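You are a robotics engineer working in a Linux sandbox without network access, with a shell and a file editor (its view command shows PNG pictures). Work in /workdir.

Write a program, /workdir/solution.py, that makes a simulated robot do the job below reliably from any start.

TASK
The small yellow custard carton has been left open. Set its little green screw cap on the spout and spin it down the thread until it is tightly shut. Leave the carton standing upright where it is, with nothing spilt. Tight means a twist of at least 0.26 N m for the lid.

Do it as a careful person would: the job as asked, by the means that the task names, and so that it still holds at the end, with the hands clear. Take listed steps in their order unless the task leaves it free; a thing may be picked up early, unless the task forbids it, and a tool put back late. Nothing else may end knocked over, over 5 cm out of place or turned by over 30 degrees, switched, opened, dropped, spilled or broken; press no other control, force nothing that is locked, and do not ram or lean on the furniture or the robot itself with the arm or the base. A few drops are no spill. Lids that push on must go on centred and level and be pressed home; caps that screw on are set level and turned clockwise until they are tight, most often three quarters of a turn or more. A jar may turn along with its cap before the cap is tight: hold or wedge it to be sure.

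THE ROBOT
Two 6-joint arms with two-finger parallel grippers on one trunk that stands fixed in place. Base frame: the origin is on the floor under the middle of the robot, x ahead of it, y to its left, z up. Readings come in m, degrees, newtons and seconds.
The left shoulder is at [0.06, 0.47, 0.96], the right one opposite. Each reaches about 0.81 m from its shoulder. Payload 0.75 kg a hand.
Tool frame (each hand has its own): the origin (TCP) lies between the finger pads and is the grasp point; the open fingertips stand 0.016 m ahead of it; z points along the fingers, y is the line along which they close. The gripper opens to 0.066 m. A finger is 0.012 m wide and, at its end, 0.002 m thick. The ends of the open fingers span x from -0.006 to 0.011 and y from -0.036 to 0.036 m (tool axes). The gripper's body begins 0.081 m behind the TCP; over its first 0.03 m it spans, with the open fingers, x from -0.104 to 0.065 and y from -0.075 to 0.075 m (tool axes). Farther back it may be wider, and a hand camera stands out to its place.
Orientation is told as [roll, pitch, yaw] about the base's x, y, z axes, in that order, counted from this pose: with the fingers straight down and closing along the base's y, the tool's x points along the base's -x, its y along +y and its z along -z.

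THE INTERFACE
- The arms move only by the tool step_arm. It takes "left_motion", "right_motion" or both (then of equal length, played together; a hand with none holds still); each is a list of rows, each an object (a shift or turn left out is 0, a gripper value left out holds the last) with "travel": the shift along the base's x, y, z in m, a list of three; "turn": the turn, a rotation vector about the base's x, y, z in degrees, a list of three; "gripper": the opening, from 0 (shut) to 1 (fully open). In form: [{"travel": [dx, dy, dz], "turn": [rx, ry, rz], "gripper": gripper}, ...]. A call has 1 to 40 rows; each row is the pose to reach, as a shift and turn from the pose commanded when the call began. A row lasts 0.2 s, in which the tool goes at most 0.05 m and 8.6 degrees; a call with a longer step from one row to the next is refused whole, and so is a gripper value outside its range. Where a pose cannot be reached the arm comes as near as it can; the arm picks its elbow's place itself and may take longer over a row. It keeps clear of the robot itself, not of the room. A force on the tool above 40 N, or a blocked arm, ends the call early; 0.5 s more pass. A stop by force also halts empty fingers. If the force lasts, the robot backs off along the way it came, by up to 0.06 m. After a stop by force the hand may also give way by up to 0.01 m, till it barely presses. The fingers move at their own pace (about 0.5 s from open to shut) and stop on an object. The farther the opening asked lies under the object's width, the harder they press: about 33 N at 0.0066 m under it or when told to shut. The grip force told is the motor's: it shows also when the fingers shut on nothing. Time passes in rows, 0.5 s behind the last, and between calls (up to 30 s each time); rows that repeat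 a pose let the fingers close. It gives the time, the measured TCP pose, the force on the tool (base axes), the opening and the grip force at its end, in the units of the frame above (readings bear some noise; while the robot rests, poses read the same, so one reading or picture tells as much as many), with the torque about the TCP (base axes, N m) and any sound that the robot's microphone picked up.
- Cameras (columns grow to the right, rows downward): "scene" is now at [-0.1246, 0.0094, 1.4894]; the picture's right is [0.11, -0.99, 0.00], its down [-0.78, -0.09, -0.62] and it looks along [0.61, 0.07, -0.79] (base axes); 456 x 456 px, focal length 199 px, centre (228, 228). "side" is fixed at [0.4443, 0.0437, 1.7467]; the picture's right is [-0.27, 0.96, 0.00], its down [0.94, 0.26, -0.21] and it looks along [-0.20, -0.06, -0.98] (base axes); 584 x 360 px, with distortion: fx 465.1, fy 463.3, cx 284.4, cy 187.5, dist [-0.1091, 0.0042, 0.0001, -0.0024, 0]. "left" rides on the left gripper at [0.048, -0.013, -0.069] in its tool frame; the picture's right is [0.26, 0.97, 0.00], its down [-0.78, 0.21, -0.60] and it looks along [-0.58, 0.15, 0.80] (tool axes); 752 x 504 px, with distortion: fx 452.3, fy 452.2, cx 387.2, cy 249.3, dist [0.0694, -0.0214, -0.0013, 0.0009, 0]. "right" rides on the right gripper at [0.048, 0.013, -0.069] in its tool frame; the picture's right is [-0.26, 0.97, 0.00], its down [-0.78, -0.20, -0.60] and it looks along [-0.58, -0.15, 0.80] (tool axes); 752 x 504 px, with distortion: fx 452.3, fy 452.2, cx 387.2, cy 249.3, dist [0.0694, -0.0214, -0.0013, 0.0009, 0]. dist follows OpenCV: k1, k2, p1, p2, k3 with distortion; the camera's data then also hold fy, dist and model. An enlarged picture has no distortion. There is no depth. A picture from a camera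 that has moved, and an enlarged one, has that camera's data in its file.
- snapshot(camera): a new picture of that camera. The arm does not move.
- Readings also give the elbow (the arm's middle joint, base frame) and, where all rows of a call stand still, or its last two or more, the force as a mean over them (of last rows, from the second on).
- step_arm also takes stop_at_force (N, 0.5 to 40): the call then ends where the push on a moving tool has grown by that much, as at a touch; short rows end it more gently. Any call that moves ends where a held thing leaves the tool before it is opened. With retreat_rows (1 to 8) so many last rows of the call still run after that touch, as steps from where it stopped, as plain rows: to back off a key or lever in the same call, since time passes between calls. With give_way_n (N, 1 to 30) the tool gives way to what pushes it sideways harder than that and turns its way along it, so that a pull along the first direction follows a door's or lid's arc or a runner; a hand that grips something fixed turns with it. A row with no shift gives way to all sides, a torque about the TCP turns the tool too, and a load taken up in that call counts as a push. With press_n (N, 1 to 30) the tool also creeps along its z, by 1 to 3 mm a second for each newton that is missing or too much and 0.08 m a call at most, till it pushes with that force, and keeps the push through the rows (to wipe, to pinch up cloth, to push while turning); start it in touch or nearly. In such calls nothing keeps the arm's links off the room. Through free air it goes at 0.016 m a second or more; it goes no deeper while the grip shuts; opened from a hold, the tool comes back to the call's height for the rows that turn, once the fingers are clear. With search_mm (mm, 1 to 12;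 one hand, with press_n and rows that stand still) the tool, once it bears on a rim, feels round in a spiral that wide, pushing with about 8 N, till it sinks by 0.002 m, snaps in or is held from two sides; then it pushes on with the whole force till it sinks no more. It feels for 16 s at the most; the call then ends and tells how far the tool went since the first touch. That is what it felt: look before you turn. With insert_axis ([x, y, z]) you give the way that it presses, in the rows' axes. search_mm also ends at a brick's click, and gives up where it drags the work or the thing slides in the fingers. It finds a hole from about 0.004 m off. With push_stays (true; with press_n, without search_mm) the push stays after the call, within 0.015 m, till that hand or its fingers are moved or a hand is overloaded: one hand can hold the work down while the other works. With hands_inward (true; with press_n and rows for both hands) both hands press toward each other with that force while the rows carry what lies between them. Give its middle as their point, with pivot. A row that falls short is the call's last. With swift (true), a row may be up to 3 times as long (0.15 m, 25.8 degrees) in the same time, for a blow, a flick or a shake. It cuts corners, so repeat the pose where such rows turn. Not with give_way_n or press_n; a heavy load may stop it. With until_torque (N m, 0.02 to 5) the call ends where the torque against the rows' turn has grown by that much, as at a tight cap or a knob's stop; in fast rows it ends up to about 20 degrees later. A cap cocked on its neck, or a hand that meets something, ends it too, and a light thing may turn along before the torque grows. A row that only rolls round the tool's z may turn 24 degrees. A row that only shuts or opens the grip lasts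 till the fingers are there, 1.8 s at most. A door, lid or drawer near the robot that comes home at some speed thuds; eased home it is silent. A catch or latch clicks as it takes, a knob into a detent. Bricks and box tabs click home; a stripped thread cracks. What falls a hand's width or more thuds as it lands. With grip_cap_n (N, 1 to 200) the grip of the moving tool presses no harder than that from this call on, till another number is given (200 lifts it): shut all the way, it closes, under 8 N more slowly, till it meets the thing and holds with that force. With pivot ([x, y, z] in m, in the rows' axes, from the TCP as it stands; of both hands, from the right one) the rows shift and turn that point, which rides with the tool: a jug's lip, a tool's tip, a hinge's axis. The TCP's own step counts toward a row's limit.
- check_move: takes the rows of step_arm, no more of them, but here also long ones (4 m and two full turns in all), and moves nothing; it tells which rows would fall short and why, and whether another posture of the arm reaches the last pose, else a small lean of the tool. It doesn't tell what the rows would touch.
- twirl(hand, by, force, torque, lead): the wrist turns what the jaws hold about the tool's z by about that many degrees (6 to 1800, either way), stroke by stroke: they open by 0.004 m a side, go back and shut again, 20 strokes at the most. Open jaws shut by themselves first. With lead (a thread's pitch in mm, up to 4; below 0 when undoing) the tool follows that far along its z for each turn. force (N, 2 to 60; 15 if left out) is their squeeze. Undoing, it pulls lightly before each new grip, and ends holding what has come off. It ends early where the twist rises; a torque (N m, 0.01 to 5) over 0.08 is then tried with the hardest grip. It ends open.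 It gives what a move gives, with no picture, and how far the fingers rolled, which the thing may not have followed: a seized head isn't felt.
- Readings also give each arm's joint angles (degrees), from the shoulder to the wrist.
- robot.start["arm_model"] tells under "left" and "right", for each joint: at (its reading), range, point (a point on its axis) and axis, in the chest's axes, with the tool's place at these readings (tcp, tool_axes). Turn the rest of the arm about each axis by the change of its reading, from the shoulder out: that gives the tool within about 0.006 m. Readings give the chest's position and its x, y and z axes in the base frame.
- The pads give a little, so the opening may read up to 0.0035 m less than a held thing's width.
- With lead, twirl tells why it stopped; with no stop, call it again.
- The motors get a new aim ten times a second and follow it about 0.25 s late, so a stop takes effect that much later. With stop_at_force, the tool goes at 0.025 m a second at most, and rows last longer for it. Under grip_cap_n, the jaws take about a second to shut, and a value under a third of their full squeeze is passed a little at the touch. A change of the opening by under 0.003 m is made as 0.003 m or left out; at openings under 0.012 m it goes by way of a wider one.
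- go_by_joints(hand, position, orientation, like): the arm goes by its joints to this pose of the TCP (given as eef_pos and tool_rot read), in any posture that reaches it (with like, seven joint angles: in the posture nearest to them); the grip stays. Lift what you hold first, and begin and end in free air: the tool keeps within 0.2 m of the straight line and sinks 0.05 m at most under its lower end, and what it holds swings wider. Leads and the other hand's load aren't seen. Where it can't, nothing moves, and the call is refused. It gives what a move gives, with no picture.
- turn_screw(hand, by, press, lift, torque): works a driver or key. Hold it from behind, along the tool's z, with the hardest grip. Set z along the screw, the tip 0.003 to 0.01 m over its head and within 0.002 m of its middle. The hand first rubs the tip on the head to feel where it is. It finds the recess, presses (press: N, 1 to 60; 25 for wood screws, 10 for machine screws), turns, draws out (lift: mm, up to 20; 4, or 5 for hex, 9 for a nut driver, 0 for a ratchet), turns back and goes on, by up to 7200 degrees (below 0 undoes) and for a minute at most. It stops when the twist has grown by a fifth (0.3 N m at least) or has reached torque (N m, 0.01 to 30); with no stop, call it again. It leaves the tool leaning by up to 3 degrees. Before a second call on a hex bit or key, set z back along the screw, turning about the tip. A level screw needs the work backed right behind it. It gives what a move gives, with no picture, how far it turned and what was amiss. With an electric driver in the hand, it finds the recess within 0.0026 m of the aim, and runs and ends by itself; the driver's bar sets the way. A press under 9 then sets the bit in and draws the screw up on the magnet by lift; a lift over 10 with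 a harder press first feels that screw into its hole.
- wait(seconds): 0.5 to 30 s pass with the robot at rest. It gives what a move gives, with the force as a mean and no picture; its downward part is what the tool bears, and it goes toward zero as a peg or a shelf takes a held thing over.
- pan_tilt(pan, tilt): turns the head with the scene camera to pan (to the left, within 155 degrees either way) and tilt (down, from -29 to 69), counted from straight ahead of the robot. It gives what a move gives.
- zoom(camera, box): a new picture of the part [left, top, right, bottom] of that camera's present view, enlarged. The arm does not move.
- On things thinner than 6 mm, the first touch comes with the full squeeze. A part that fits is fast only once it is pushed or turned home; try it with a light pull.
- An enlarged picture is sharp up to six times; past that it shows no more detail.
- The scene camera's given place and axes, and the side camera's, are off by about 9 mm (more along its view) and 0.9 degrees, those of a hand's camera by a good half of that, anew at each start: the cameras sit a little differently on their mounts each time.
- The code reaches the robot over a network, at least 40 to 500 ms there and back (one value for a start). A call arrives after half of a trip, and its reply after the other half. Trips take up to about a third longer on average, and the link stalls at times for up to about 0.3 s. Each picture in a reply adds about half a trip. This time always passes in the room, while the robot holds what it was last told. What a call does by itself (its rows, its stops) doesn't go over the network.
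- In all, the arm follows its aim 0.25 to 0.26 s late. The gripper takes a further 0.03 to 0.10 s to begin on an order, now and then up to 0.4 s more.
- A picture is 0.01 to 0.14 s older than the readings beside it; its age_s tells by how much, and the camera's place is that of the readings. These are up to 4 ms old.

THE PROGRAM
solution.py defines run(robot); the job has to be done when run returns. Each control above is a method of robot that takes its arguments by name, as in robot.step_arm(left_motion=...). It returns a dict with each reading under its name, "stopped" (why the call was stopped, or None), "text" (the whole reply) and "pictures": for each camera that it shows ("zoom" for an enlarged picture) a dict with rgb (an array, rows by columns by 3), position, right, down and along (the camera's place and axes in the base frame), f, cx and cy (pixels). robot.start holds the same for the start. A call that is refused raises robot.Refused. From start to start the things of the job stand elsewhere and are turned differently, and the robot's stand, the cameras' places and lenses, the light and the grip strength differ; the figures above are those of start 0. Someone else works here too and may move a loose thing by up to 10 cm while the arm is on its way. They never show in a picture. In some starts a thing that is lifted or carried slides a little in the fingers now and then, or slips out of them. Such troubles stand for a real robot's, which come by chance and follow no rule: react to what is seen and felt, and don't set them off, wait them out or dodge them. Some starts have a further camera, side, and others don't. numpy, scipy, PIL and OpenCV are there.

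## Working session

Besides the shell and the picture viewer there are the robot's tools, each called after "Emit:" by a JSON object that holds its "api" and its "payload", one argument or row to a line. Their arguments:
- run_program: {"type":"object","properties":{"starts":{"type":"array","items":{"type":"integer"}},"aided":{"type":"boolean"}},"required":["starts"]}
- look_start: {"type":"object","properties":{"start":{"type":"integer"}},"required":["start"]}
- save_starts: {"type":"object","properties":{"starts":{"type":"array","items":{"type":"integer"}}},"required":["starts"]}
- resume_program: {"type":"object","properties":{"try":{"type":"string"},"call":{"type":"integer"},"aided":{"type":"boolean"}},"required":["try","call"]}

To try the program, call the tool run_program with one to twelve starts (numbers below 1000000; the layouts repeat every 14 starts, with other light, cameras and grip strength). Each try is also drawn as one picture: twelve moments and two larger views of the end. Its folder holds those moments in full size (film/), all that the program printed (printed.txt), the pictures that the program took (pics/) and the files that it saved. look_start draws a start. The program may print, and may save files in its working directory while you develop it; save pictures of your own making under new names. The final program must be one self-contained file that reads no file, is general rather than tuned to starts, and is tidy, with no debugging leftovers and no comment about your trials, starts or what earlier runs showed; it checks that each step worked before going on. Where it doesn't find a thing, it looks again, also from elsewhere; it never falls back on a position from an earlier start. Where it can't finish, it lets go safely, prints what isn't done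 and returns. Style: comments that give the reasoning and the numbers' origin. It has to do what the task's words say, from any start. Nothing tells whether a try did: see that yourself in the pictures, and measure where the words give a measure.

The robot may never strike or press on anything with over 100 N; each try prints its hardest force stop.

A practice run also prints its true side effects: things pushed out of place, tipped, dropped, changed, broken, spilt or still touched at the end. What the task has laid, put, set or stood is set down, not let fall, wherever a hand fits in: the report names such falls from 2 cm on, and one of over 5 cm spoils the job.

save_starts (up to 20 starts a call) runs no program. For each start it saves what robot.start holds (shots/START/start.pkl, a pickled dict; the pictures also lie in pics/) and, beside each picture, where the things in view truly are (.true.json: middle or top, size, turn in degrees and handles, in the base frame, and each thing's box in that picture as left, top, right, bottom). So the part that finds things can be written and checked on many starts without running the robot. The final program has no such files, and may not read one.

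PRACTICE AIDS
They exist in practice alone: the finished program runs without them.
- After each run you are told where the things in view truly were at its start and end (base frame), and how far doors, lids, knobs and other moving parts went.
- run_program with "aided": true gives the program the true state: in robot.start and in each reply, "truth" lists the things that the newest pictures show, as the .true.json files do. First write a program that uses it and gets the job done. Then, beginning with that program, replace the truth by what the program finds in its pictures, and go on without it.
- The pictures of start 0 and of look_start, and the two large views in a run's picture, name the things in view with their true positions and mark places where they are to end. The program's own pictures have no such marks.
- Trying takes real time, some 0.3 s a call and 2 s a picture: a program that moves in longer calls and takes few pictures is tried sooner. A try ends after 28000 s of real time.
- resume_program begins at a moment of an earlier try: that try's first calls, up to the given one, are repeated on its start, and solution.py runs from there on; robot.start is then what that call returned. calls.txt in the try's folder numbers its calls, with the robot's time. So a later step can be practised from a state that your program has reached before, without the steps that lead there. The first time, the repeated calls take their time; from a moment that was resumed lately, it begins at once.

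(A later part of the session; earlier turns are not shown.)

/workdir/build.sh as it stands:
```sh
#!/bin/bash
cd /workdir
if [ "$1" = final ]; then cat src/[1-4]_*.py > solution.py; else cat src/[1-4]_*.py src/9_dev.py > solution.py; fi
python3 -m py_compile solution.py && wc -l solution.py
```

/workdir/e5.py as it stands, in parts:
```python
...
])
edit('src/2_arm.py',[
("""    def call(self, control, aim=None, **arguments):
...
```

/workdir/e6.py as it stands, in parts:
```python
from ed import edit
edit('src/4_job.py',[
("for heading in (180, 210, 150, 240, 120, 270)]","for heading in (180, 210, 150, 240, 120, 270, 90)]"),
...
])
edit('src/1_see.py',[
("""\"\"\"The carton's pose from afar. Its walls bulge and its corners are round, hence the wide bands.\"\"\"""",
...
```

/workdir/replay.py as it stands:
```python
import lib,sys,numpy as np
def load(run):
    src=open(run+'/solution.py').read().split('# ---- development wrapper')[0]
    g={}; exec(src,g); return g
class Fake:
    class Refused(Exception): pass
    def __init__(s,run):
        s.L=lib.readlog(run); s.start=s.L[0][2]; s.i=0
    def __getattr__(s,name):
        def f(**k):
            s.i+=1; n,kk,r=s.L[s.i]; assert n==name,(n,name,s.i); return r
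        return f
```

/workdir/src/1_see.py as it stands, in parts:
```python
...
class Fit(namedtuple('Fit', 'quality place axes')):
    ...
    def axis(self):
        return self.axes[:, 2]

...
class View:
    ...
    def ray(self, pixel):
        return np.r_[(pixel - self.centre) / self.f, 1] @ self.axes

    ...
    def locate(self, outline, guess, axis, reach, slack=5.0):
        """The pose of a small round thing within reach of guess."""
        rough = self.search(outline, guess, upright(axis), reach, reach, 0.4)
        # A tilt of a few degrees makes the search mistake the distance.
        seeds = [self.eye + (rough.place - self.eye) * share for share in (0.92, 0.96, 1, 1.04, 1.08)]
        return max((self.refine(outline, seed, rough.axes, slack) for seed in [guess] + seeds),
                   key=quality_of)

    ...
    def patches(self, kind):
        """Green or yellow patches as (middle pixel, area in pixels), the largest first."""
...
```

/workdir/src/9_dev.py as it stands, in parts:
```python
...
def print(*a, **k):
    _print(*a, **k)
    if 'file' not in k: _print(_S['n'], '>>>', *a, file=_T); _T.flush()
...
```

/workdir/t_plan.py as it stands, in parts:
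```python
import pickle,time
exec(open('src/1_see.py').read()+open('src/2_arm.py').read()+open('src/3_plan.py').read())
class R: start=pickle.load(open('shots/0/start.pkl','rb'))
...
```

View /workdir/runs/030_start126005/film.png

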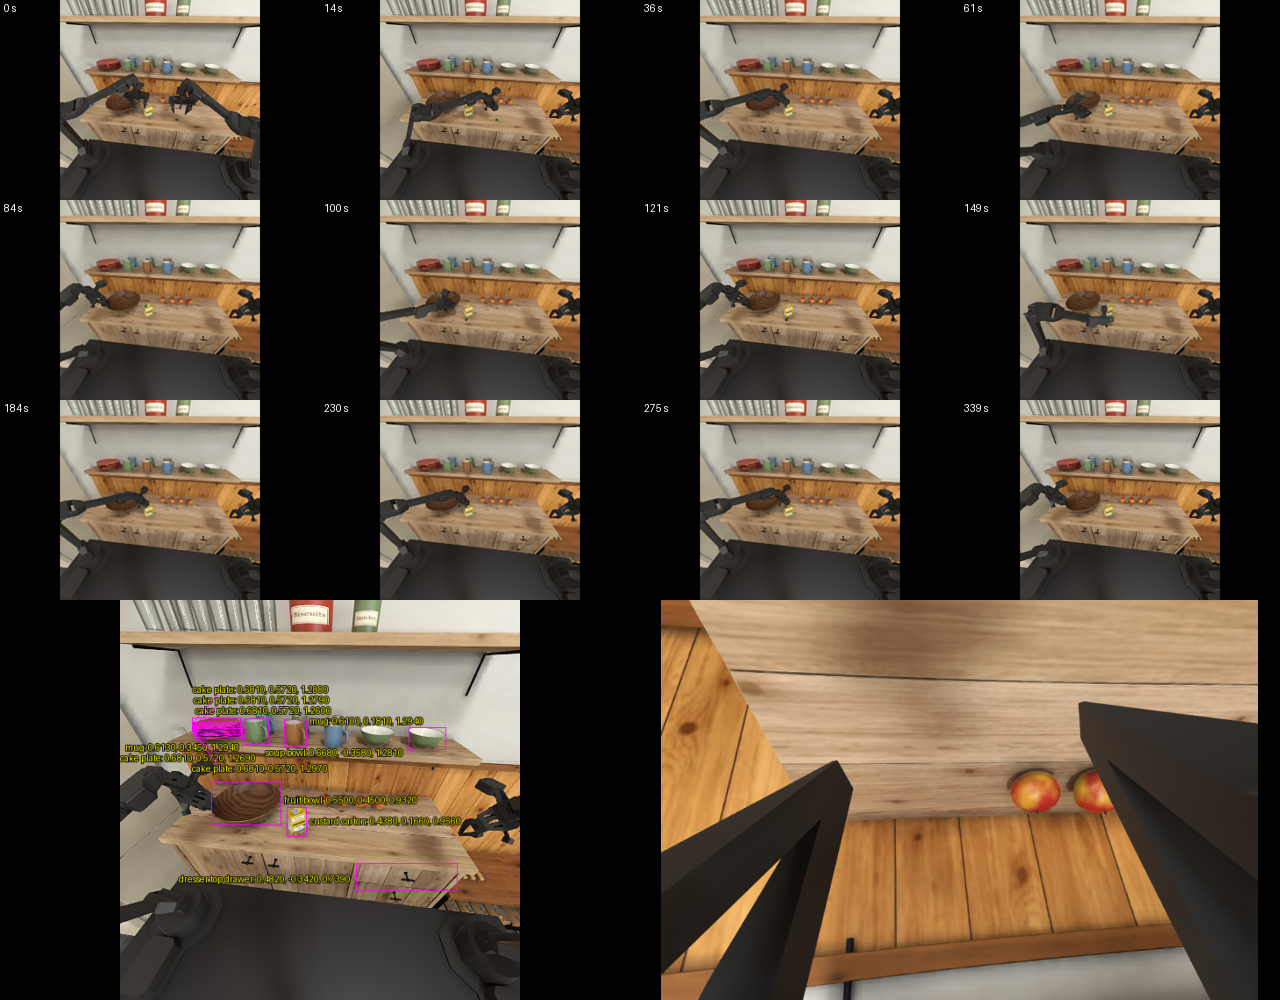

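```bash
cd /workdir; ls runs/030_start126005 runs/030_start126005/film; cut -c1-210 runs/030_start126005/calls.txt | head -70; cat show.py
```

```text
runs/030_start126005:
calls.txt
film
film.png
pics
printed.txt
solution.py

runs/030_start126005/film:
00_0s.png
01_14s.png
02_36s.png
03_61s.png
04_84s.png
05_100s.png
06_121s.png
07_149s.png
08_184s.png
09_230s.png
10_275s.png
11_339s.png
1 2.5 s step_arm
2 5.8 s step_arm
3 6.0 s snapshot
4 6.5 s snapshot
5 7.1 s snapshot
6 7.5 s zoom
7 13.3 s step_arm
8 13.5 s snapshot
9 15.8 s step_arm
10 16.0 s zoom
11 18.4 s step_arm
12 18.6 s zoom
13 20.2 s step_arm
14 20.5 s zoom
15 22.6 s step_arm
16 23.9 s step_arm
17 24.1 s zoom
18 26.2 s step_arm
19 28.2 s step_arm
20 31.4 s step_arm
21 31.6 s zoom
22 34.5 s step_arm
23 36.4 s step_arm
24 38.3 s step_arm
25 41.1 s step_arm
26 41.3 s snapshot
27 41.7 s zoom
28 45.9 s step_arm
29 46.1 s zoom
30 48.4 s step_arm
31 49.5 s step_arm
32 49.7 s zoom
33 50.8 s zoom
34 52.6 s step_arm
35 52.8 s zoom
36 54.1 s zoom
37 55.3 s step_arm
38 57.2 s step_arm
39 59.1 s step_arm
40 61.0 s step_arm
41 63.3 s step_arm
42 63.5 s snapshot
43 63.9 s zoom
44 68.0 s step_arm
45 68.2 s zoom
46 71.0 s step_arm
47 71.2 s zoom
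48 72.2 s zoom
49 73.8 s step_arm
50 74.9 s step_arm
51 75.2 s zoom
52 76.9 s step_arm
53 77.1 s zoom
54 79.2 s step_arm
55 79.4 s zoom
56 81.7 s step_arm
57 84.5 s step_arm
58 84.7 s snapshot
59 85.0 s zoom
60 88.7 s step_arm
61 89.0 s snapshot
62 90.2 s step_arm
63 90.5 s zoom
64 92.8 s step_arm
65 93.1 s zoom
66 94.6 s step_arm
67 95.5 s step_arm
68 97.0 s step_arm
69 99.9 s step_arm
70 101.8 s step_arm
import sys,cv2,sheet,numpy as np
from replay import *
def show(run,calls,out='v/a.png',cols=2,w=700,patch=None):
    g=load(run); F=Fake(run); V=g['View']; old=V.refine; ims={}
    def refine(self,outline,place,axes,*a,**k):
        f=old(self,outline,place,axes,*a,**k)
        if F.i in calls: ims.setdefault(F.i,[self,{}])[1][outline.__name__]=(outline,f)
        return f
    V.refine=refine; g['print']=lambda *a:None
    class Stop(BaseException): pass
    oi=V.__init__
    def init(self,*a,**k):
        if F.i>max(calls): raise Stop
        oi(self,*a,**k)
    V.__init__=init
    try: g['run'](F)
    except (Stop,IndexError): pass
    L=[]
    for i,(v,fits) in ims.items():
        im=np.clip(v.rgb[...,::-1],0,255).astype(np.uint8).copy(); im[v.hidden>0]=im[v.hidden>0]*0.8+np.array([0,0,30])
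        for outline,f in fits.values():
            found,px,nr=v.lay_out(outline,f.place,f.axes); e,met,shown=v.nearest_edges(px,nr,found[:,6],max(2,round(0.4*v.pixels_per_mm(f.place))))
            for u,m,s in zip(px,met,shown):
                if s: cv2.circle(im,tuple(np.round(u).astype(int).tolist()),2,(255,255,0) if m else (0,0,255),-1)
        cv2.putText(im,str(i),(5,25),0,0.8,(0,255,255),2); L.append(im)
    sheet.sheet(L,out,cols,w)
if __name__=='__main__': show(sys.argv[1],[int(a) for a in sys.argv[2:]])
```

```bash
cd /workdir; ls runs/030_start126005/pics | grep png | tr '\n' ' '; cat sheet.py; cat src/9_dev.py; cat replay.py
```

```text
000_left.png 000_right.png 000_scene.png 000_side.png 004_left.png 005_right.png 006_scene.png 007_zoom.png 010_scene.png 012_zoom.png 014_zoom.png 017_zoom.png 021_zoom.png 026_zoom.png 032_scene.png 033_zoom.png 035_zoom.png 039_zoom.png 040_zoom.png 042_zoom.png 043_zoom.png 051_scene.png 052_zoom.png 054_zoom.png 057_zoom.png 058_zoom.png 061_zoom.png 064_zoom.png 066_zoom.png 070_scene.png 071_zoom.png 073_scene.png 075_zoom.png 077_zoom.png 086_scene.png 087_zoom.png 089_scene.png 091_scene.png 092_zoom.png 094_scene.png 096_scene.png 097_zoom.png 099_scene.png 101_zoom.png 103_zoom.png 105_zoom.png 109_zoom.png 117_zoom.png 121_zoom.png 125_zoom.png 130_zoom.png 132_zoom.png 134_zoom.png 143_zoom.png 146_zoom.png 148_zoom.png 157_zoom.png 159_zoom.png 165_zoom.png 176_zoom.png 178_zoom.png 180_zoom.png 190_zoom.png 192_zoom.png 195_zoom.png 204_zoom.png 209_scene.png 210_zoom.png 212_zoom.png 214_zoom.png 217_zoom.png 227_zoom.png 229_zoom.png 231_zoom.png 240_zoom.png 242_zoom.png 244_zoom.png 255_zoom.png 257_zoom.png 260_zoom.png 268_zoom.png 270_zoom.png 272_zoom.png 282_zoom.png import sys,cv2,numpy as np
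def sheet(files,out,cols,w):
    ims=[]
    for f in files:
        im=cv2.imread(f) if isinstance(f,str) else f
        h=int(im.shape[0]*w/im.shape[1]); im=cv2.resize(im,(w,h),interpolation=cv2.INTER_AREA if w<im.shape[1] else cv2.INTER_CUBIC)
        if isinstance(f,str): cv2.putText(im,'/'.join(f.split('/')[-3:]).replace('pics/','').replace('.png','')[-26:],(3,14),0,0.45,(0,255,255),1)
        ims.append(im)
    H=max(i.shape[0] for i in ims)
    ims=[np.pad(i,((0,H-i.shape[0]),(0,0),(0,0))) for i in ims]
    while len(ims)%cols: ims.append(ims[0]*0)
    cv2.imwrite(out,np.vstack([np.hstack(ims[i:i+cols]) for i in range(0,len(ims),cols)]))
if __name__=='__main__':
    sheet(sys.argv[4:],sys.argv[1],int(sys.argv[2]),int(sys.argv[3]))


# ---- development wrapper
import sys, time, pickle as _pk
sys.path.insert(0, '/workdir')
import lib as _lib
np.set_printoptions(precision=1, suppress=True, linewidth=200)
_T = open('trace.txt', 'w')
_S = {'n': 0, 'truth': ''}
def _t(*a):
    print(_S['n'], *a, file=_T); _T.flush()
_print = print
def print(*a, **k):
    _print(*a, **k)
    if 'file' not in k: _print(_S['n'], '>>>', *a, file=_T); _T.flush()
class _Log(_lib.Logged):
    def _put(s, name, k, r):
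        super()._put(name, k, r); _S['n'] += name != 'start'
        if r.get('truth') is not None:
            _S['truth'] = ' '.join('%s %s y%d t%d' % (x['name'][:3], np.round(np.array(x['centre']) * 1e3).astype(int), x['yaw'], x['tilt']) if x else '-' for x in (_lib.thing(r, 'lid'), _lib.thing(r, 'custard carton')))
def _wrapfit(name):
    f = getattr(View, name)
    def g(self, *a, **k):
        _S['d'] = _S.get('d', 0) + 1
        r = f(self, *a, **k); _S['d'] -= 1
        if not _S['d']:
            if name == 'carton_yaw': _t('    yaw %.0f' % r)
            else:
                fit = r if isinstance(r, Fit) else r[0]
                _t('   ', (a[0].__name__ if name == 'locate' else name)[:13], 'q%.2f' % fit.quality, fit.place * 1e3, fit.axis[:2] * 57.3, 'yaw %.0f' % fit.yaw if name in ('locate_carton', 'locate_label') else '', '' if fit is r else 'depth %.1f' % (r[1] * 1e3), _S['truth'])
        return r
    setattr(View, name, g)
for _n in ('locate', 'locate_carton', 'locate_label', 'locate_capped', 'carton_yaw'): _wrapfit(_n)
def _wraparm(name):
    f = getattr(Arm, name)
    def g(self, *a, **k):
        _S['a'] = _S.get('a', 0) + 1
        try: return f(self, *a, **k)
        finally:
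            _S['a'] -= 1
            if not _S['a']:
                _t(' ', self.hand[0].upper(), name, self.place * 1e3, _lib.headtilt(self.axes).round().astype(int), ('err %s' % ((self.place - a[0]) * 1e3)) if name in ('move', 'settle') else 'gap %.1f eff %s %.2f %s' % (self.gap * 1e3, self.efforts[:5], self.efforts[5], 'tz %.2f ' % self.torque[2] + _S['truth']))
    setattr(Arm, name, g)
for _n in ('move', 'settle', 'grip', 'press', 'go_by_joints', 'follow'): _wraparm(_n)
def _wrapjob(name):
    f = getattr(Job, name)
    def g(self, *a, **k):
        _t('==', name, *[np.round(x) if isinstance(x, (float, np.floating, int)) else getattr(x, 'hand', x) for x in a if not isinstance(x, Fit)]); return f(self, *a, **k)
    setattr(Job, name, g)
for _n in ('survey', 'pick', 'set_down', 'seat_cap', 'turn_cap', 'hold_carton', 'put_back'): _wrapjob(_n)
_run = run
def run(robot):
    _run(_Log(robot))

class _Stop(BaseException): pass
class _Hybrid:
    """replays the first n calls of a logged try, then goes live"""
    def __init__(s, live, tryname, n, stop=False):
        s._L = _lib.readlog('/workdir/runs/' + tryname); s._live, s._n, s._i, s._stop = live, n, 0, stop
        s.start, s.Refused = s._L[0][2], live.Refused
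    def __getattr__(s, name):
        def f(**k):
            if s._i == s._n and s._stop: s._stop = False; raise _Stop
            s._i += 1
            if s._i > s._n: return getattr(s._live, name)(**k)
            n, kk, r = s._L[s._i]; assert n == name, (n, name, s._i); return r
        return f
def _job_at(robot, tryname, n):
    job = Job(_Log(_Hybrid(robot, tryname, n, True)))
    try:
        job.attempt(job.work, 8)
    except _Stop: pass
    return job
import lib,sys,numpy as np
def load(run):
    src=open(run+'/solution.py').read().split('# ---- development wrapper')[0]
    g={}; exec(src,g); return g
class Fake:
    class Refused(Exception): pass
    def __init__(s,run):
        s.L=lib.readlog(run); s.start=s.L[0][2]; s.i=0
    def __getattr__(s,name):
        def f(**k):
            s.i+=1; n,kk,r=s.L[s.i]; assert n==name,(n,name,s.i); return r
        return f
```

```bash
cd /workdir; p=runs/030_start126005/pics; python3 sheet.py v/a.png 4 400 $p/0{21,26,33,35,39,42,52,54,57,61,64,66,71,75,77}_zoom.png $p/10{1,3,5,9}_zoom.png $p/1{17,21,25,30,34}_zoom.png; ./build.sh
```

```text
1423 solution.py
```

View /workdir/v/a.png

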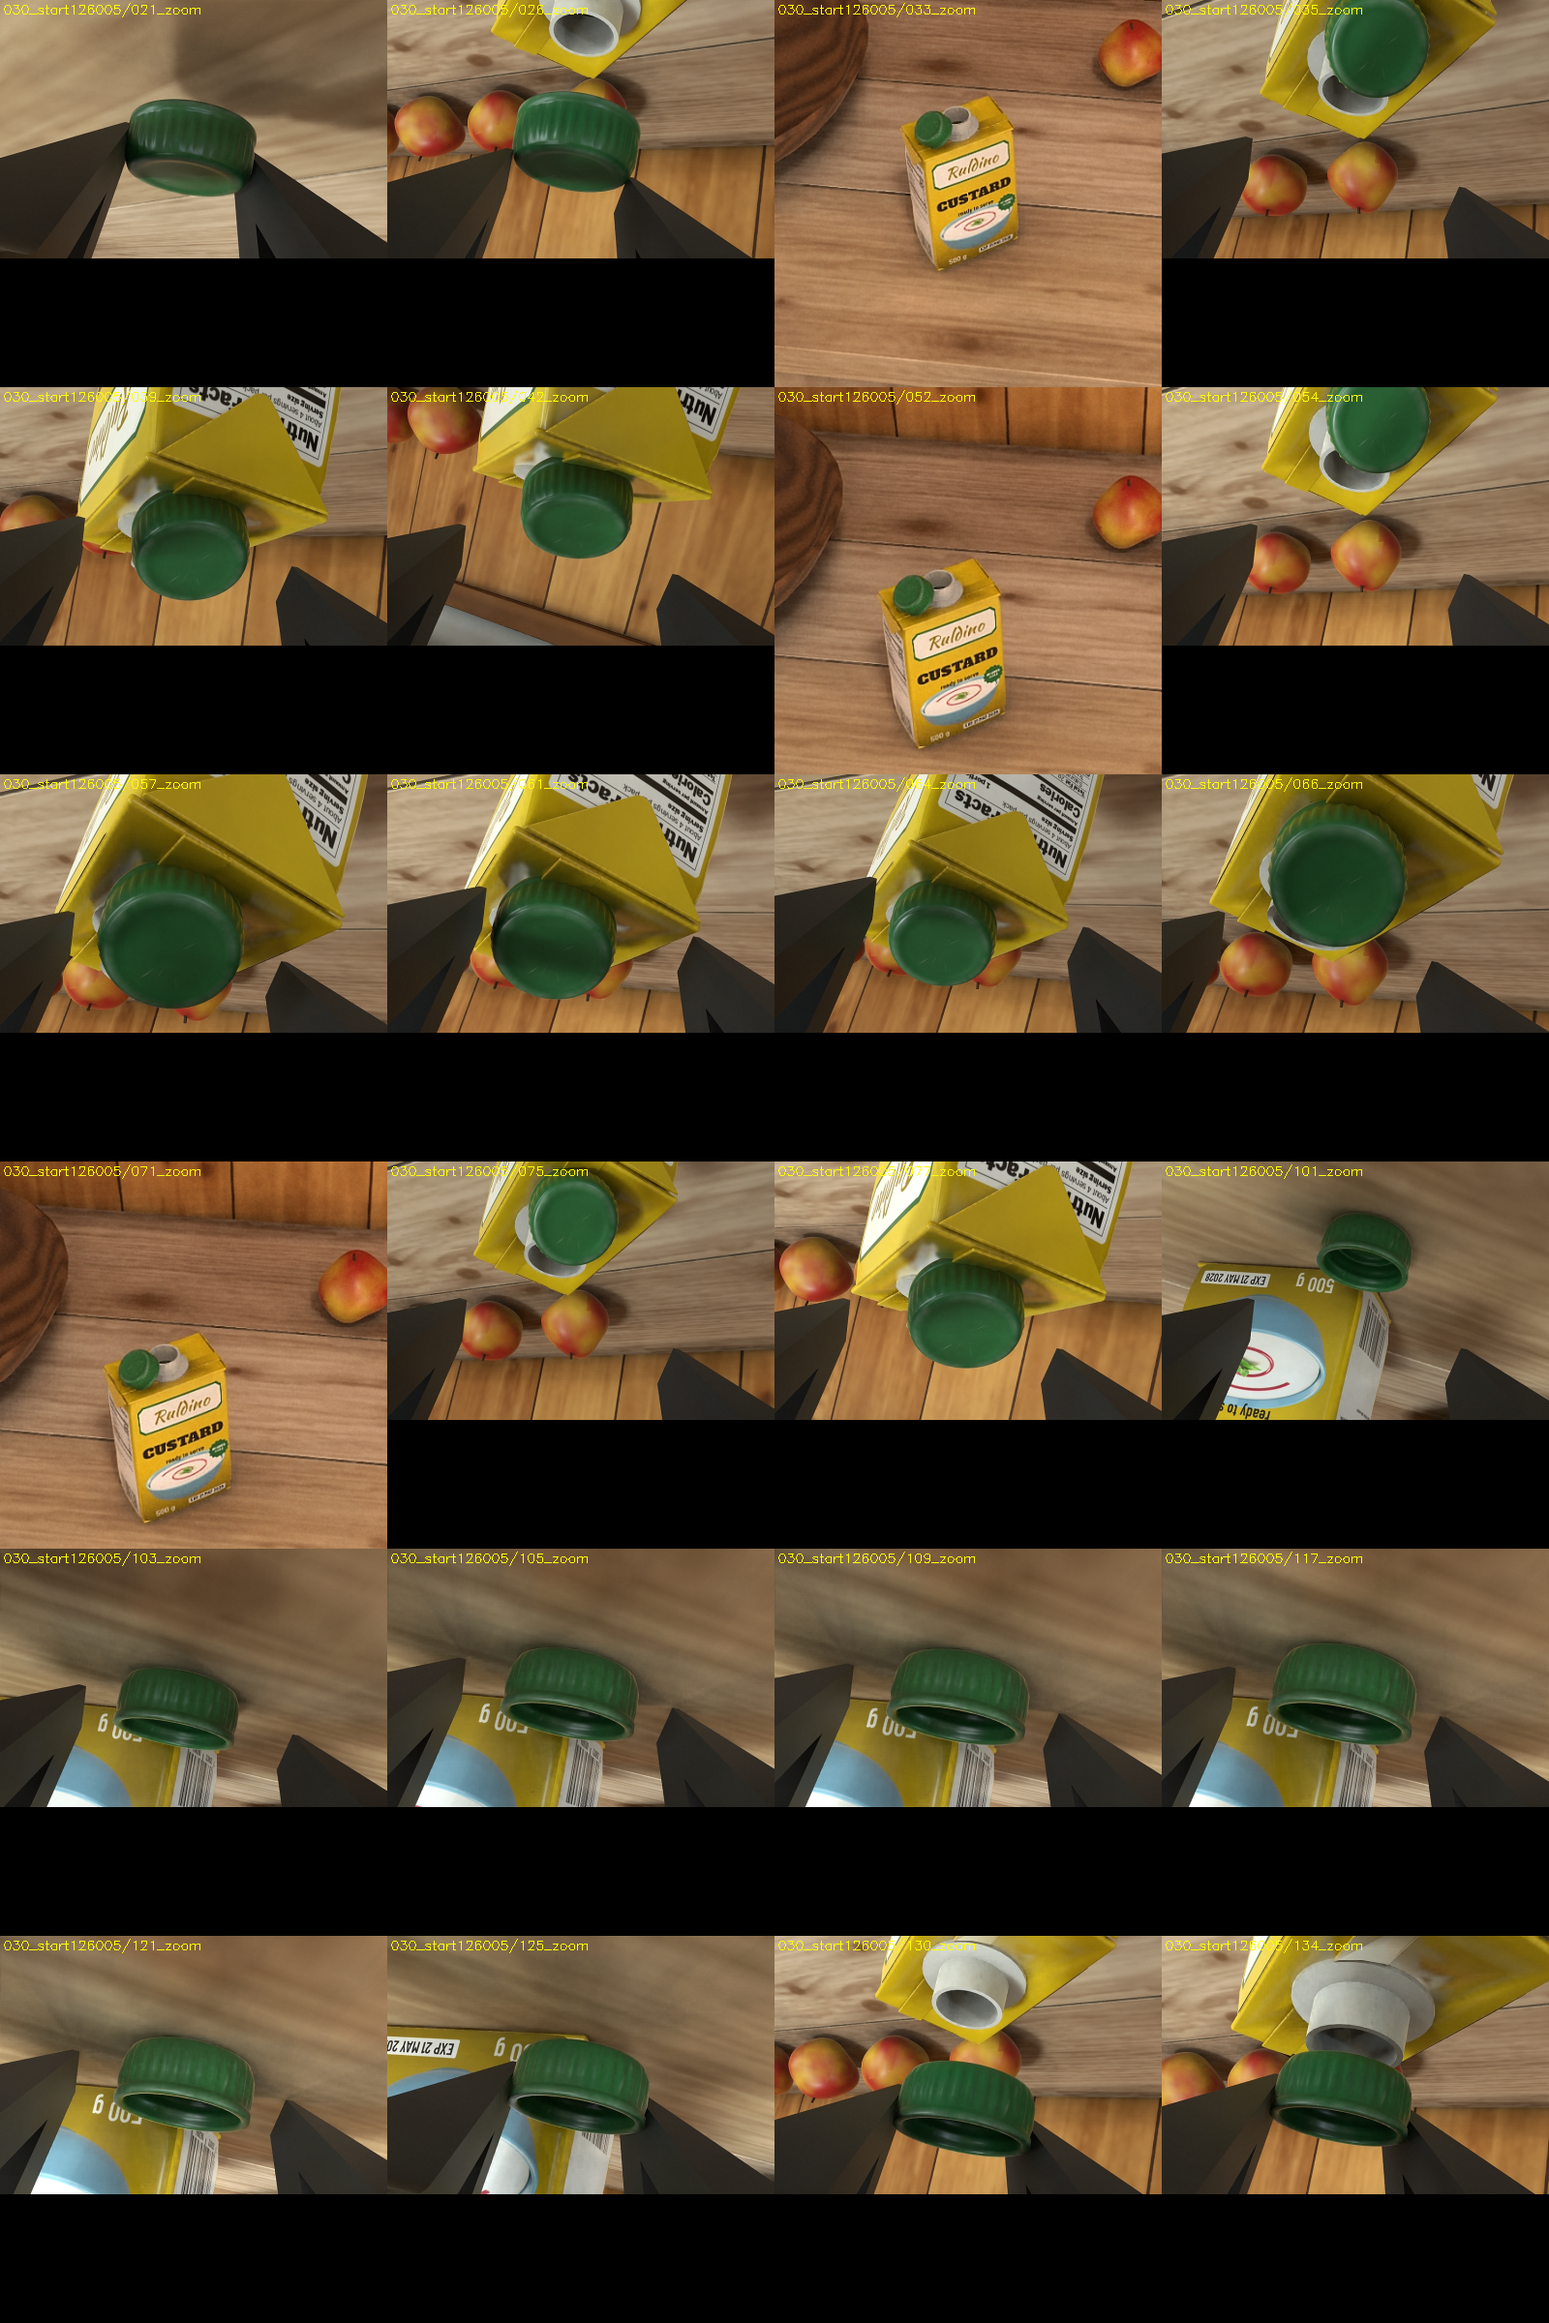

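Emit:
{"api": "run_program", "payload": {
  "starts": [126005],
  "aided": true
}}

```text
start 126005: the program ran to its end; ended at 311 s after 201 calls; force stops 0; side effects: none; picture: runs/031_start126005/film.png
truly, at the start (base frame, m): custard carton middle [0.437, 0.167, 0.956], turned 127.0 degrees; lid middle [0.41, -0.1, 0.895], turned 90.0 degrees; mug middle [0.61, 0.181, 1.294], turned -129.0 degrees; mug middle [0.609, 0.013, 1.294], turned -122.0 degrees; mug middle [0.613, 0.345, 1.294], turned -120.0 degrees; fruit bowl middle [0.55, 0.45, 0.932], turned 90.0 degrees; soup bowl middle [0.664, -0.157, 1.281], turned -89.0 degrees; apple middle [0.66, -0.05, 0.92], turned 140.0 degrees; apple middle [0.66, -0.15, 0.923], turned -170.0 degrees; apple middle [0.66, 0.05, 0.92], turned 90.0 degrees
truly, at the end (base frame, m): custard carton middle [0.434, 0.165, 0.956], turned 128.0 degrees; lid middle [0.434, 0.165, 1.021], turned -154.0 degrees; fruit bowl middle [0.55, 0.45, 0.932], turned 90.0 degrees; mug middle [0.613, 0.345, 1.294], turned -120.0 degrees; soup bowl middle [0.668, -0.358, 1.281], turned -90.0 degrees; mug middle [0.61, 0.181, 1.294], turned -129.0 degrees; dresser top drawer middle [0.482, -0.342, 0.739], slid to 0.0 (shut 0.0, open 0.3); cake plate middle [0.681, 0.572, 1.26], turned -81.0 degrees; cake plate middle [0.681, 0.572, 1.269], turned -58.0 degrees; cake plate middle [0.681, 0.572, 1.279], turned -35.0 degrees; cake plate middle [0.681, 0.572, 1.288], turned -12.0 degrees; apple middle [0.66, -0.25, 0.92], turned -120.0 degrees; cake plate middle [0.681, 0.572, 1.297], turned 11.0 degrees
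truly, parts that move: dresser top drawer slides from 0 (shut) to 300 (open) mm: 0 at the start, 0 to 0 on the way, 0 at the end; dresser third drawer slides from 0 (shut) to 300 (open) mm: 0 at the start, 0 to 0 on the way, 0 at the end
The cap sits 4.6 mm deep on the spout.
The cap is 7.6 mm deep and takes a twist of 0.78 N m.
The cap is 7.6 mm deep and takes a twist of 0.63 N m.
The carton is tightly shut.
```

View /workdir/runs/030_start70001/film.png

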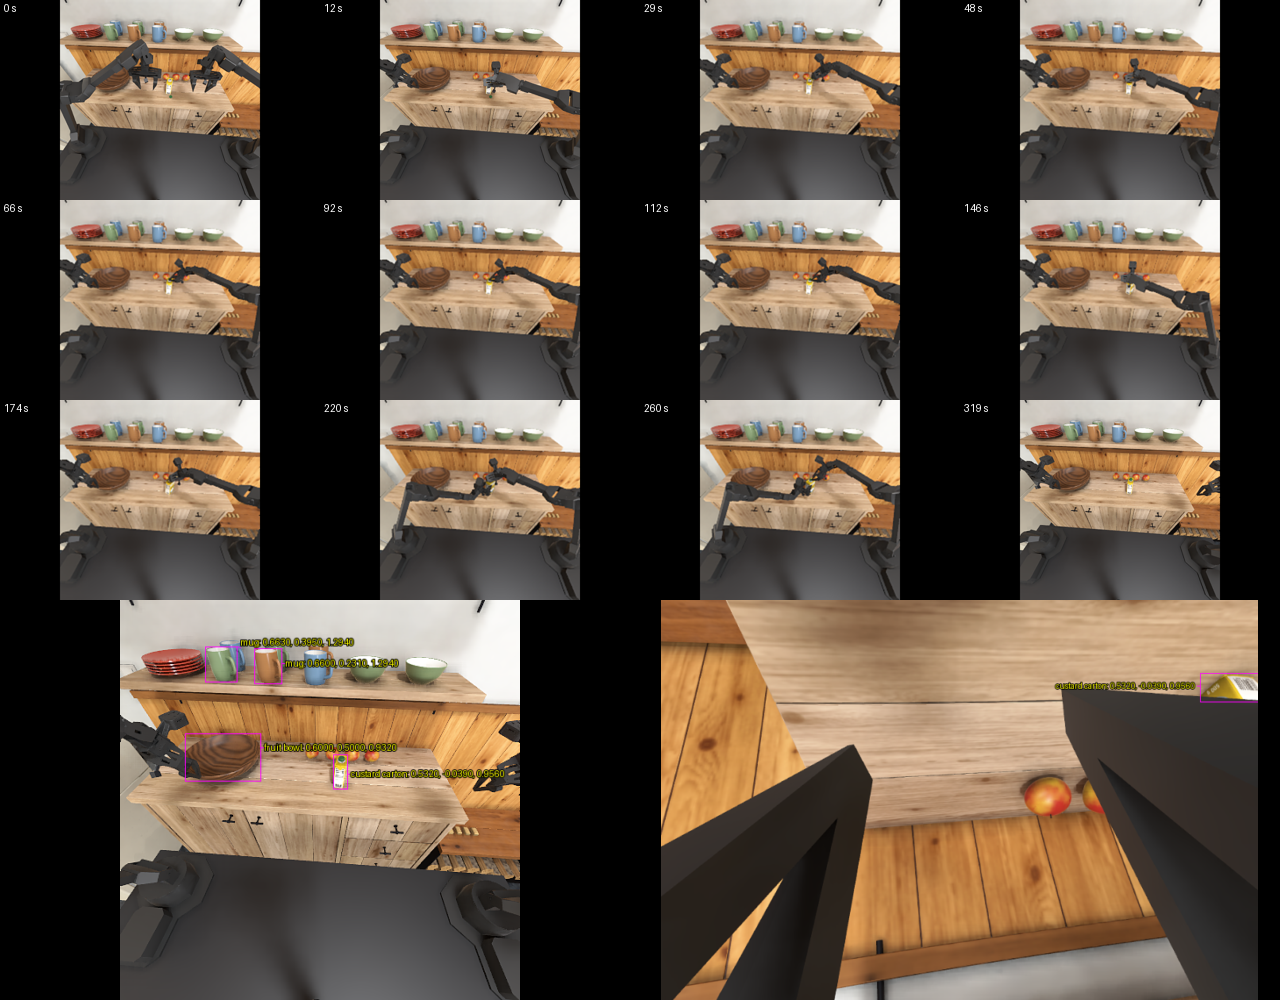

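```bash
cd /workdir; head -60 runs/031_start126005/trace.txt | cut -c1-190; cut -c1-60 runs/031_start126005/calls.txt | head -30 | tr '\n' ';'; cat t_slide.py; ls runs | wc -l
```

```text
1   L move [ 298.9  422.3 1127. ] [-20  26  -1] err [-1.1  2.3  7. ]
2   R move [ 295.8 -423.6 1130.8] [20 26  1] err [-4.2 -3.6 10.8]
4 == survey
6     locate_carton q0.65 [ 439.9  168.9 1024. ] [-0.6 -1.4] yaw 125  lid [ 410 -100  895] y90 t0 cus [437 167 956] y127 t0
6 == pick left Grasp(room=0.03, heading=np.float64(-57.965799884081065), lean=40)
7   L move [ 389.1  -59.2 1066.8] [-58  39   0] err [ -1.7  -0.5 -11.2]
9   L move [387.7 -56.1 944.6] [-58  40   0] err [-3.1  2.6 -3.1]
10     cap_outline q0.94 [416.4 -95.  881.5] [-0.2 -2. ]   lid [ 410 -100  895] y90 t0 cus [437 167 956] y127 t0
11   L settle [409.8 -83.8 912.9] [-59  38   2] err [ 1.   0.4 -0.3]
12     cap_outline q0.94 [416.2 -95.3 883.3] [-0.2 -2. ]   lid [ 410 -100  895] y90 t0 cus [437 167 956] y127 t0
13   L settle [413.5 -91.7 902.6] [-59  38   2] err [-0.5  0.9 -0.2]
14     cap_outline q0.92 [416.6 -95.6 883.4] [-0.3 -1.8]   lid [ 410 -100  895] y90 t0 cus [437 167 956] y127 t0
15   L grip [413.9 -92.6 902.9] [-59  38   2] gap 26.0 eff [-0.1 -0.1  0.4 -0.1  0.4] -0.05 tz 0.01 lid [ 410 -101  896] y90 t0 cus [437 167 956] y127 t0
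16   L move [414.2 -93.5 916. ] [-59  38   2] err [ 0.3 -0.9 -1.9]
17     cap_outline q0.98 [416.8 -96.3 897.6] [ 0.2 -2.4]   lid [ 411 -101  909] y90 t0 cus [437 167 956] y127 t0
17 == seat_cap
18   L move [397.6 -67.6 958.3] [-59  38   2] err [0.5 0.  3.1]
19   L move [ 398.8  -69.  1074.1] [-59  38   2] err [ 1.2 -1.4 -3.9]
20   L move [ 410.6  192.  1088.2] [-38  41   0] err [-1.1  0.3  8.9]
21     cap_outline q0.98 [ 414.6  189.  1068.3] [-0.8  0.4]   lid [ 412  187 1079] y115 t3 cus [437 167 956] y127 t0
21     spout_outline q0.93 [ 439.9  170.1 1016.3] [ 1.  -1.7]   lid [ 412  187 1079] y115 t3 cus [437 167 956] y127 t0
22   L move [ 436.6  172.3 1051.5] [-39  38   1] err [-0.2  0.4 -1. ]
23     cap_outline q0.98 [ 440.9  169.6 1031.7] [ 0.6 -1.7]   lid [ 437  167 1042] y114 t0 cus [437 167 956] y127 t0
23     spout_outline q0.74 [ 440.3  170.1 1018.4] [ 1.1 -1.6]   lid [ 437  167 1042] y114 t0 cus [437 167 956] y127 t0
24   L settle [ 436.4  172.7 1046.6] [-39  39   1] err [0.  0.1 1.4]
25     cap_outline q0.93 [ 440.5  170.5 1026.1] [ 0.7 -1.4]   lid [ 437  168 1036] y114 t0 cus [437 167 956] y127 t0
25     spout_outline q0.75 [ 440.6  170.3 1017.9] [ 1.2 -1.7]   lid [ 437  168 1036] y114 t0 cus [437 167 956] y127 t0
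26   L settle [ 436.5  172.  1041.7] [-39  38   0] err [-0.2 -0.2  0.2]
27   L move [ 437.   172.3 1034.1] [-39  38   1] err [ 0.4 -0.2  0.2]
28     locate_capped q0.69 [ 441.1  169.7 1013.9] [ 1.  -1.5]  depth 4.6 lid [ 437  167 1024] y115 t1 cus [437 167 957] y127 t0
29   L grip [ 436.6  172.4 1034. ] [-39  38   1] gap 46.0 eff [ 0.7 -0.3 -2.6 -0.   0.3] -0.02 tz -0.01 lid [ 436  167 1024] y115 t0 cus [436 167 956] y127 t0
30   L move [ 436.1  172.6 1047.1] [-39  38   1] err [-0.7  0.5  2. ]
31   L settle [ 430.3  178.3 1047.2] [-39  38   1] err [-0.3  0.2  1.8]
32     locate_capped q0.70 [ 439.6  169.8 1013.3] [ 0.5 -1.7]  depth 4.6 lid [ 436  167 1024] y115 t0 cus [436 167 956] y127 t0
32     yaw 128
32 >>> The cap sits 4.6 mm deep on the spout.
32 == turn_cap -3.0 -73.0 35
33   L settle [ 432.5  179.6 1043.3] [-56  36   0] err [-0.4  0.3 -2. ]
34     locate_capped q0.64 [ 438.4  167.5 1014.7] [ 0.6 -1.2]  depth 4.6 lid [ 436  167 1024] y115 t0 cus [436 167 956] y127 t0
34     yaw 127
35   L settle [ 436.7  177.4 1044.6] [-73  34  -1] err [ 1.2 -0.1 -2. ]
36     locate_capped q0.71 [ 437.9  166.7 1016.1] [ 0.5 -0.6]  depth 4.6 lid [ 436  167 1024] y115 t0 cus [436 167 956] y127 t0
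36     yaw 125
37   L settle [ 431.3  175.5 1049.9] [-51  34   1] err [-0.   0.8  1.9]
38     locate_capped q0.66 [ 438.7  168.3 1014. ] [ 0.7 -1.3]  depth 4.7 lid [ 436  167 1024] y115 t0 cus [436 167 956] y127 t0
38     yaw 127
39   L settle [ 428.6  171.  1044.4] [-28  33   2] err [-0.7 -1.5 -1.5]
40     locate_capped q0.71 [ 440.   170.9 1013.8] [ 0.7 -1.9]  depth 4.6 lid [ 436  167 1024] y115 t0 cus [436 167 956] y127 t0
40     yaw 128
41   L settle [ 429.3  170.9 1041.8] [-5 34  3] err [ 0.   0.3 -3.8]
42     locate_capped q0.76 [ 440.1  172.9 1014.7] [ 0.7 -2.1]  depth 4.6 lid [ 436  167 1024] y115 t0 cus [436 167 956] y127 t0
42     yaw 128
43   L settle [ 437.1  172.2 1034.1] [-5 34  2] err [-0.5 -0.1 -0.3]
44     cap_outline q0.90 [ 440.1  172.6 1014.6] [ 0.8 -2.2]   lid [ 436  167 1024] y115 t0 cus [436 167 956] y127 t0
45   L grip [ 437.1  171.8 1032.8] [-5 34  2] gap 26.2 eff [-0.6 -0.   0.1  0.2 -0.1] 0.08 tz 0.04 lid [ 436  167 1024] y115 t0 cus [436 167 957] y127 t0
46   L follow [ 439.4  172.  1034.7] [-73  34  -2] gap 26.2 eff [-0.1  4.7  0.8  0.3  0.7] 0.22 tz 0.23 lid [ 438  169 1024] y45 t2 cus [436 168 957] y123 t2
47   L follow [ 440.1  172.6 1034.5] [-73  34  -2] gap 26.2 eff [-0.3 -1.  -2.1 -0.1  0.6] 0.10 tz 0.16 lid [ 439  170 1024] y45 t2 cus [437 169 957] y123 t2
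48   L grip [ 440.7  173.7 1034.5] [-72  34  -2] gap 46.2 eff [-0.2  0.1  0.   0.1  0. ] 0.04 tz 0.03 lid [ 434  167 1023] y45 t0 cus [434 167 956] y123 t0
49   L move [ 440.1  175.  1048.4] [-72  34  -2] err [-0.7  1.4  0.5]
50   L settle [ 434.7  176.8 1048.2] [-73  34   0] err [-0.3 -0.3  0.2]
1 2.5 s step_arm;2 5.8 s step_arm;3 6.0 s snapshot;4 6.5 s snapshot;5 7.1 s snapshot;6 7.5 s zoom;7 13.3 s step_arm;8 13.5 s snapshot;9 15.9 s step_arm;10 16.1 s zoom;11 18.3 s step_arm;12 18.5 s zoom;13 20.1 s step_arm;14 20.3 s zoom;15 22.5 s step_arm;16 23.8 s step_arm;17 24.0 s zoom;18 26.1 s step_arm;19 28.1 s step_arm;20 31.2 s step_arm;21 31.4 s zoom;22 34.5 s step_arm;23 34.7 s zoom;24 36.2 s step_arm;25 36.4 s zoom;26 37.9 s step_arm;27 39.6 s step_arm;28 39.9 s zoom;29 42.5 s step_arm;30 43.8 s step_arm;import sys,glob,lib,numpy as np
for d in sorted(glob.glob('runs/%s_*'%sys.argv[1])):
    L=lib.readlog(d,False); out=[]; 
    for i,(n,k,r) in enumerate(L[:60]):
        t=lib.thing(r,'lid')
        for h in('left','right'):
            if t and h+'_finger_gap' in r and abs(r[h+'_finger_gap']-0.026)<0.003 and not(1.015<t['centre'][2]<1.03):
                p,R=lib.pose(r,h); out.append(round(np.linalg.norm(t['centre']-p)*1e3))
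    print(d[5:],out[:14])
98
```

```bash
cd /workdir; cat exp.sh; cat exp028.py; cat lib.py; cat runs/030_start126005/pics/021_zoom.json
```

```text
#!/bin/bash
# solution.py = library + experiment file
cd /workdir; cat src/[1-4]_*.py src/9_dev.py $1 > solution.py; python3 -m py_compile solution.py

# ---- fault injection (practice only)
_LAY=[(.43,.09),(.527,-.032),(.439,.1),(.453,.124),(.473,.087),(.437,.167),(.485,.07),(.393,.188),(.426,.192),(.544,.113),(.448,.122),(.408,.185),(.405,.054),(.528,.161)]
_run2=run
def run(robot):
    c=_lib.thing(robot.start,'custard carton')['centre']
    lay=int(np.argmin([np.hypot(c[0]-x,c[1]-y) for x,y in _LAY]))
    sc=eval(open('/workdir/scenario.txt').read()).get(lay,('none',))
    _t('scenario',lay,sc); done=[]
    sv=Job.survey
    def survey(self,with_cap):
        sv(self,with_cap)
        if not done and sc[0] in('cap','carton'):
            done.append(1); f=getattr(self,sc[0]); setattr(self,sc[0],f._replace(place=f.place+[sc[1],sc[2],0]))
    Job.survey=survey
    def drop(arm):
        done.append(1); arm.grip(0.6); arm.grip(0.0); raise Trouble('(injected) the cap left the tool')
    pk=Job.pick
    def pick(self,arm,grasp):
        pk(self,arm,grasp)
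        if not done and sc[0]=='drop':
            arm.move(arm.place+sc[1]*UP,arm.axes); drop(arm)
    Job.pick=pick
    _run2(robot)
import numpy as np, cv2, pickle, json, time
from scipy.spatial.transform import Rotation as Rot
R0=np.diag([-1.,1,-1])
SH={'left':np.array([0.06,0.47,0.96]),'right':np.array([0.06,-0.47,0.96])}
def pose(r,h):
    return np.array(r[h+'_eef_pos'],float), Rot.from_euler('xyz',r[h+'_tool_rot'],degrees=True).as_matrix()@R0
def orient(head,tilt):
    return Rot.from_euler('yz',[-tilt,head],degrees=True).as_matrix()@R0
def headtilt(R):
    e=Rot.from_matrix(R@R0).as_euler('xyz',degrees=True); return np.round([e[2],-e[1],e[0]],1)
def rv(R): return Rot.from_matrix(R).as_rotvec(degrees=True)
class Bot:
    def __init__(s,robot):
        s.robot=robot; s.r=robot.start; s.log=[]
    def step(s,h,rows,**k):
        s.r=s.robot.step_arm(**{h+'_motion':rows},**k); return s.r
    def rel(s,h,d=(0,0,0),w=(0,0,0),grip=None,v=0.03,a=6,hold=1,**k):
        d=np.array(d,float);w=np.array(w,float)
        n=int(max(1,np.ceil(np.linalg.norm(d)/v),np.ceil(np.linalg.norm(w)/a)))
        rows=[]
        for i in list(range(1,n+1))+[n]*hold:
            row={'travel':(d*i/n).tolist(),'turn':(w*i/n).tolist()}
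            if grip is not None: row['gripper']=grip
            rows.append(row)
        return s.step(h,rows,**k)
    def go(s,h,p,R,**k):
        p0,Rc=pose(s.r,h)
        return s.rel(h,np.array(p)-p0,rv(R@Rc.T),**k)
    def show(s,h,tag=''):
        r=s.r;p,R=pose(r,h)
        print(tag,'t',r['clock'],p,headtilt(R),'F',r[h+'_wrist_force'],'T',r[h+'_wrist_torque'],'gap',r[h+'_finger_gap'],r[h+'_gripper_force'],'stop',r['stopped'])
def thing(r,name):
    t=r.get('truth')
    if t is None: return None
    if isinstance(t,dict): t=t['things']
    for x in t:
        if x['name']==name: return x
def save(name,pic,r=None):
    d={k:v for k,v in pic.items()}
    if r is not None: d['r']={k:v for k,v in r.items() if k not in('pictures',)}
    pickle.dump(d,open(name+'.pkl','wb'))
class Logged:
    """records every call and reply (without pictures)"""
    def __init__(s,robot):
        s._r=robot; s.start=robot.start; s.Refused=robot.Refused; s._f=open('log.pkl','wb'); s._n=0
        s._put('start',{},robot.start)
    def _put(s,name,k,r):
        d={a:b for a,b in r.items() if a!='pictures'}
        d['pictures']={c:{a:(cv2.imencode('.png',b)[1] if a=='rgb' else b) for a,b in p.items()} for c,p in r.get('pictures',{}).items()}
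        pickle.dump((name,k,d),s._f); s._f.flush()
    def __getattr__(s,name):
        f=getattr(s._r,name)
        def g(**k):
            r=f(**k); s._put(name,k,r); return r
        return g
def readlog(d,pics=True):
    f=open(d+'/log.pkl','rb'); out=[]
    while True:
        try: e=pickle.load(f)
        except EOFError: return out
        if pics:
            for p in e[2]['pictures'].values(): p['rgb']=cv2.imdecode(p['rgb'],1)
        out.append(e)
J6=[0,1,3,4,5,6]
class Kin:
    def __init__(s,start,h):
        m=start['arm_model'][h]; c=np.array(start['chest position'])
        s.at=np.radians(m['at'])[J6]; s.pt=np.array(m['point'])[J6]+c; s.ax=np.array(m['axis'],float)[J6]
        s.ax/=np.linalg.norm(s.ax,axis=1)[:,None]
        s.p=np.array(m['tcp'])+c; s.R=Rot.from_matrix(np.array(m['tool_axes']).T).as_matrix()
    def fk(s,q):
        R=np.eye(3);t=np.zeros(3);A=[];P=[]
        for a,p,d in zip(s.ax,s.pt,q-s.at):
            A.append(R@a);P.append(R@p+t)
            M=cv2.Rodrigues(a*d)[0]; t=t+R@(p-M@p); R=R@M
        p=R@s.p+t; A=np.array(A)
        return p,R@s.R,np.vstack([np.cross(A,p-np.array(P)).T,A.T])
    def ik(s,p,R,q):
        q=q.copy()
        for i in range(50):
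            a,B,J=s.fk(q); e=np.r_[p-a,Rot.from_matrix(R@B.T).as_rotvec()]
            if np.abs(e).max()<1e-6: break
            dq=np.linalg.solve(J.T@J+1e-6*np.eye(6),J.T@e); q+=dq*min(1,0.3/np.abs(dq).max())
        return q
def joints(r,h): return np.radians(r[h+'_joint angles'])[J6]
def efforts(K,r,h,q):
    """motor torque beyond gravity, signed like the joint's motion"""
    p,R,J=K.fk(q); F=np.array(r[h+'_wrist_force']);T=np.array(r[h+'_wrist_torque'])
    return -np.r_[(J[:3].T@F+J[3:].T@np.cross(-0.2*R[:,2],F))[:3],(J[3:].T@T)[3:]]
{"position": [0.3601, -0.0339, 0.9409], "right": [0.7139, 0.6881, -0.1298], "down": [0.2778, -0.108, 0.9545], "along": [0.6427, -0.7176, -0.2683], "f": 861.5, "cx": 362.0, "cy": 416.3, "age_s": 0.038}
```

```bash
cd /workdir; cat > t_held.py <<'EOF'
import sys,json,cv2,numpy as np
g={}; exec(''.join(open('src/'+f).read() for f in ('1_see.py','2_arm.py','3_plan.py','4_job.py')),g)
np.set_printoptions(precision=1,suppress=True)
def view(f):
    d=json.load(open(f+'.json')); d['rgb']=cv2.imread(f+'.png')[...,::-1]; return g['View'](d)
if __name__=='__main__':
  for run,ids in (('030_start126005',('017','021','026')),('031_start126005',('017','021','026','028'))):
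    for i in ids:
        v=view(f'runs/{run}/pics/{i}_zoom')
        px=v.patches(g['GREEN'])[0][0]
        best=None
        for dist in (0.085,0.092,0.1):
            guess=v.eye+v.ray(px)*dist-0.005*g['UP']
            f=v.locate(g['cap_outline'],guess,g['UP'],0.008)
            if best is None or f.quality>best.quality: best=f
        print(run,i,'q%.2f'%best.quality,(best.place-v.eye)@v.axes.T*1e3,'axis in cam',best.axis@v.axes.T*57.3,'up in cam',g['UP']@v.axes.T*57.3,best.place*1e3)
EOF
python3 t_held.py; ls runs | cut -d_ -f1 | uniq -c | tr '\n' ' '
```

```text
030_start126005 017 q0.92 [  1.2 -18.   96.9] axis in cam [ -9.1  54.7 -14.2] up in cam [ -7.7  54.6 -15.4] [417.8 -99.2 882.9]
030_start126005 021 q0.86 [  1.4 -18.   96.1] axis in cam [ -9.2  54.9 -13.7] up in cam [ -7.4  54.7 -15.4] [417.9 -99.9 897.8]
030_start126005 026 q0.90 [  2.6 -25.3  98.9] axis in cam [ -9.6  54.9 -13.4] up in cam [ -9.4  55.1 -12.5] [ 417.6  185.8 1062.5]
031_start126005 017 q0.92 [  1.1 -17.8  98. ] axis in cam [ -9.2  54.8 -14.2] up in cam [ -7.7  54.6 -15.4] [417.6 -99.  882.8]
      1 002       2 003       1 004       1 005       1 006       1 007       1 008       1 009       1 010       1 011       1 012       1 013       3 014       1 015       1 016       1 017       1 018       1 019       4 020       1 021       1 022       4 023       2 024      12 025      10 026      10 027       8 028      12 029      12 030       1 031 Traceback (most recent call last):
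  File "/workdir/t_held.py", line 9, in <module>
    v=view(f'runs/{run}/pics/{i}_zoom')
  File "/workdir/t_held.py", line 5, in view
    d=json.load(open(f+'.json')); d['rgb']=cv2.imread(f+'.png')[...,::-1]; return g['View'](d)
                ~~~~^^^^^^^^^^^
FileNotFoundError: [Errno 2] No such file or directory: 'runs/031_start126005/pics/021_zoom.json'
```

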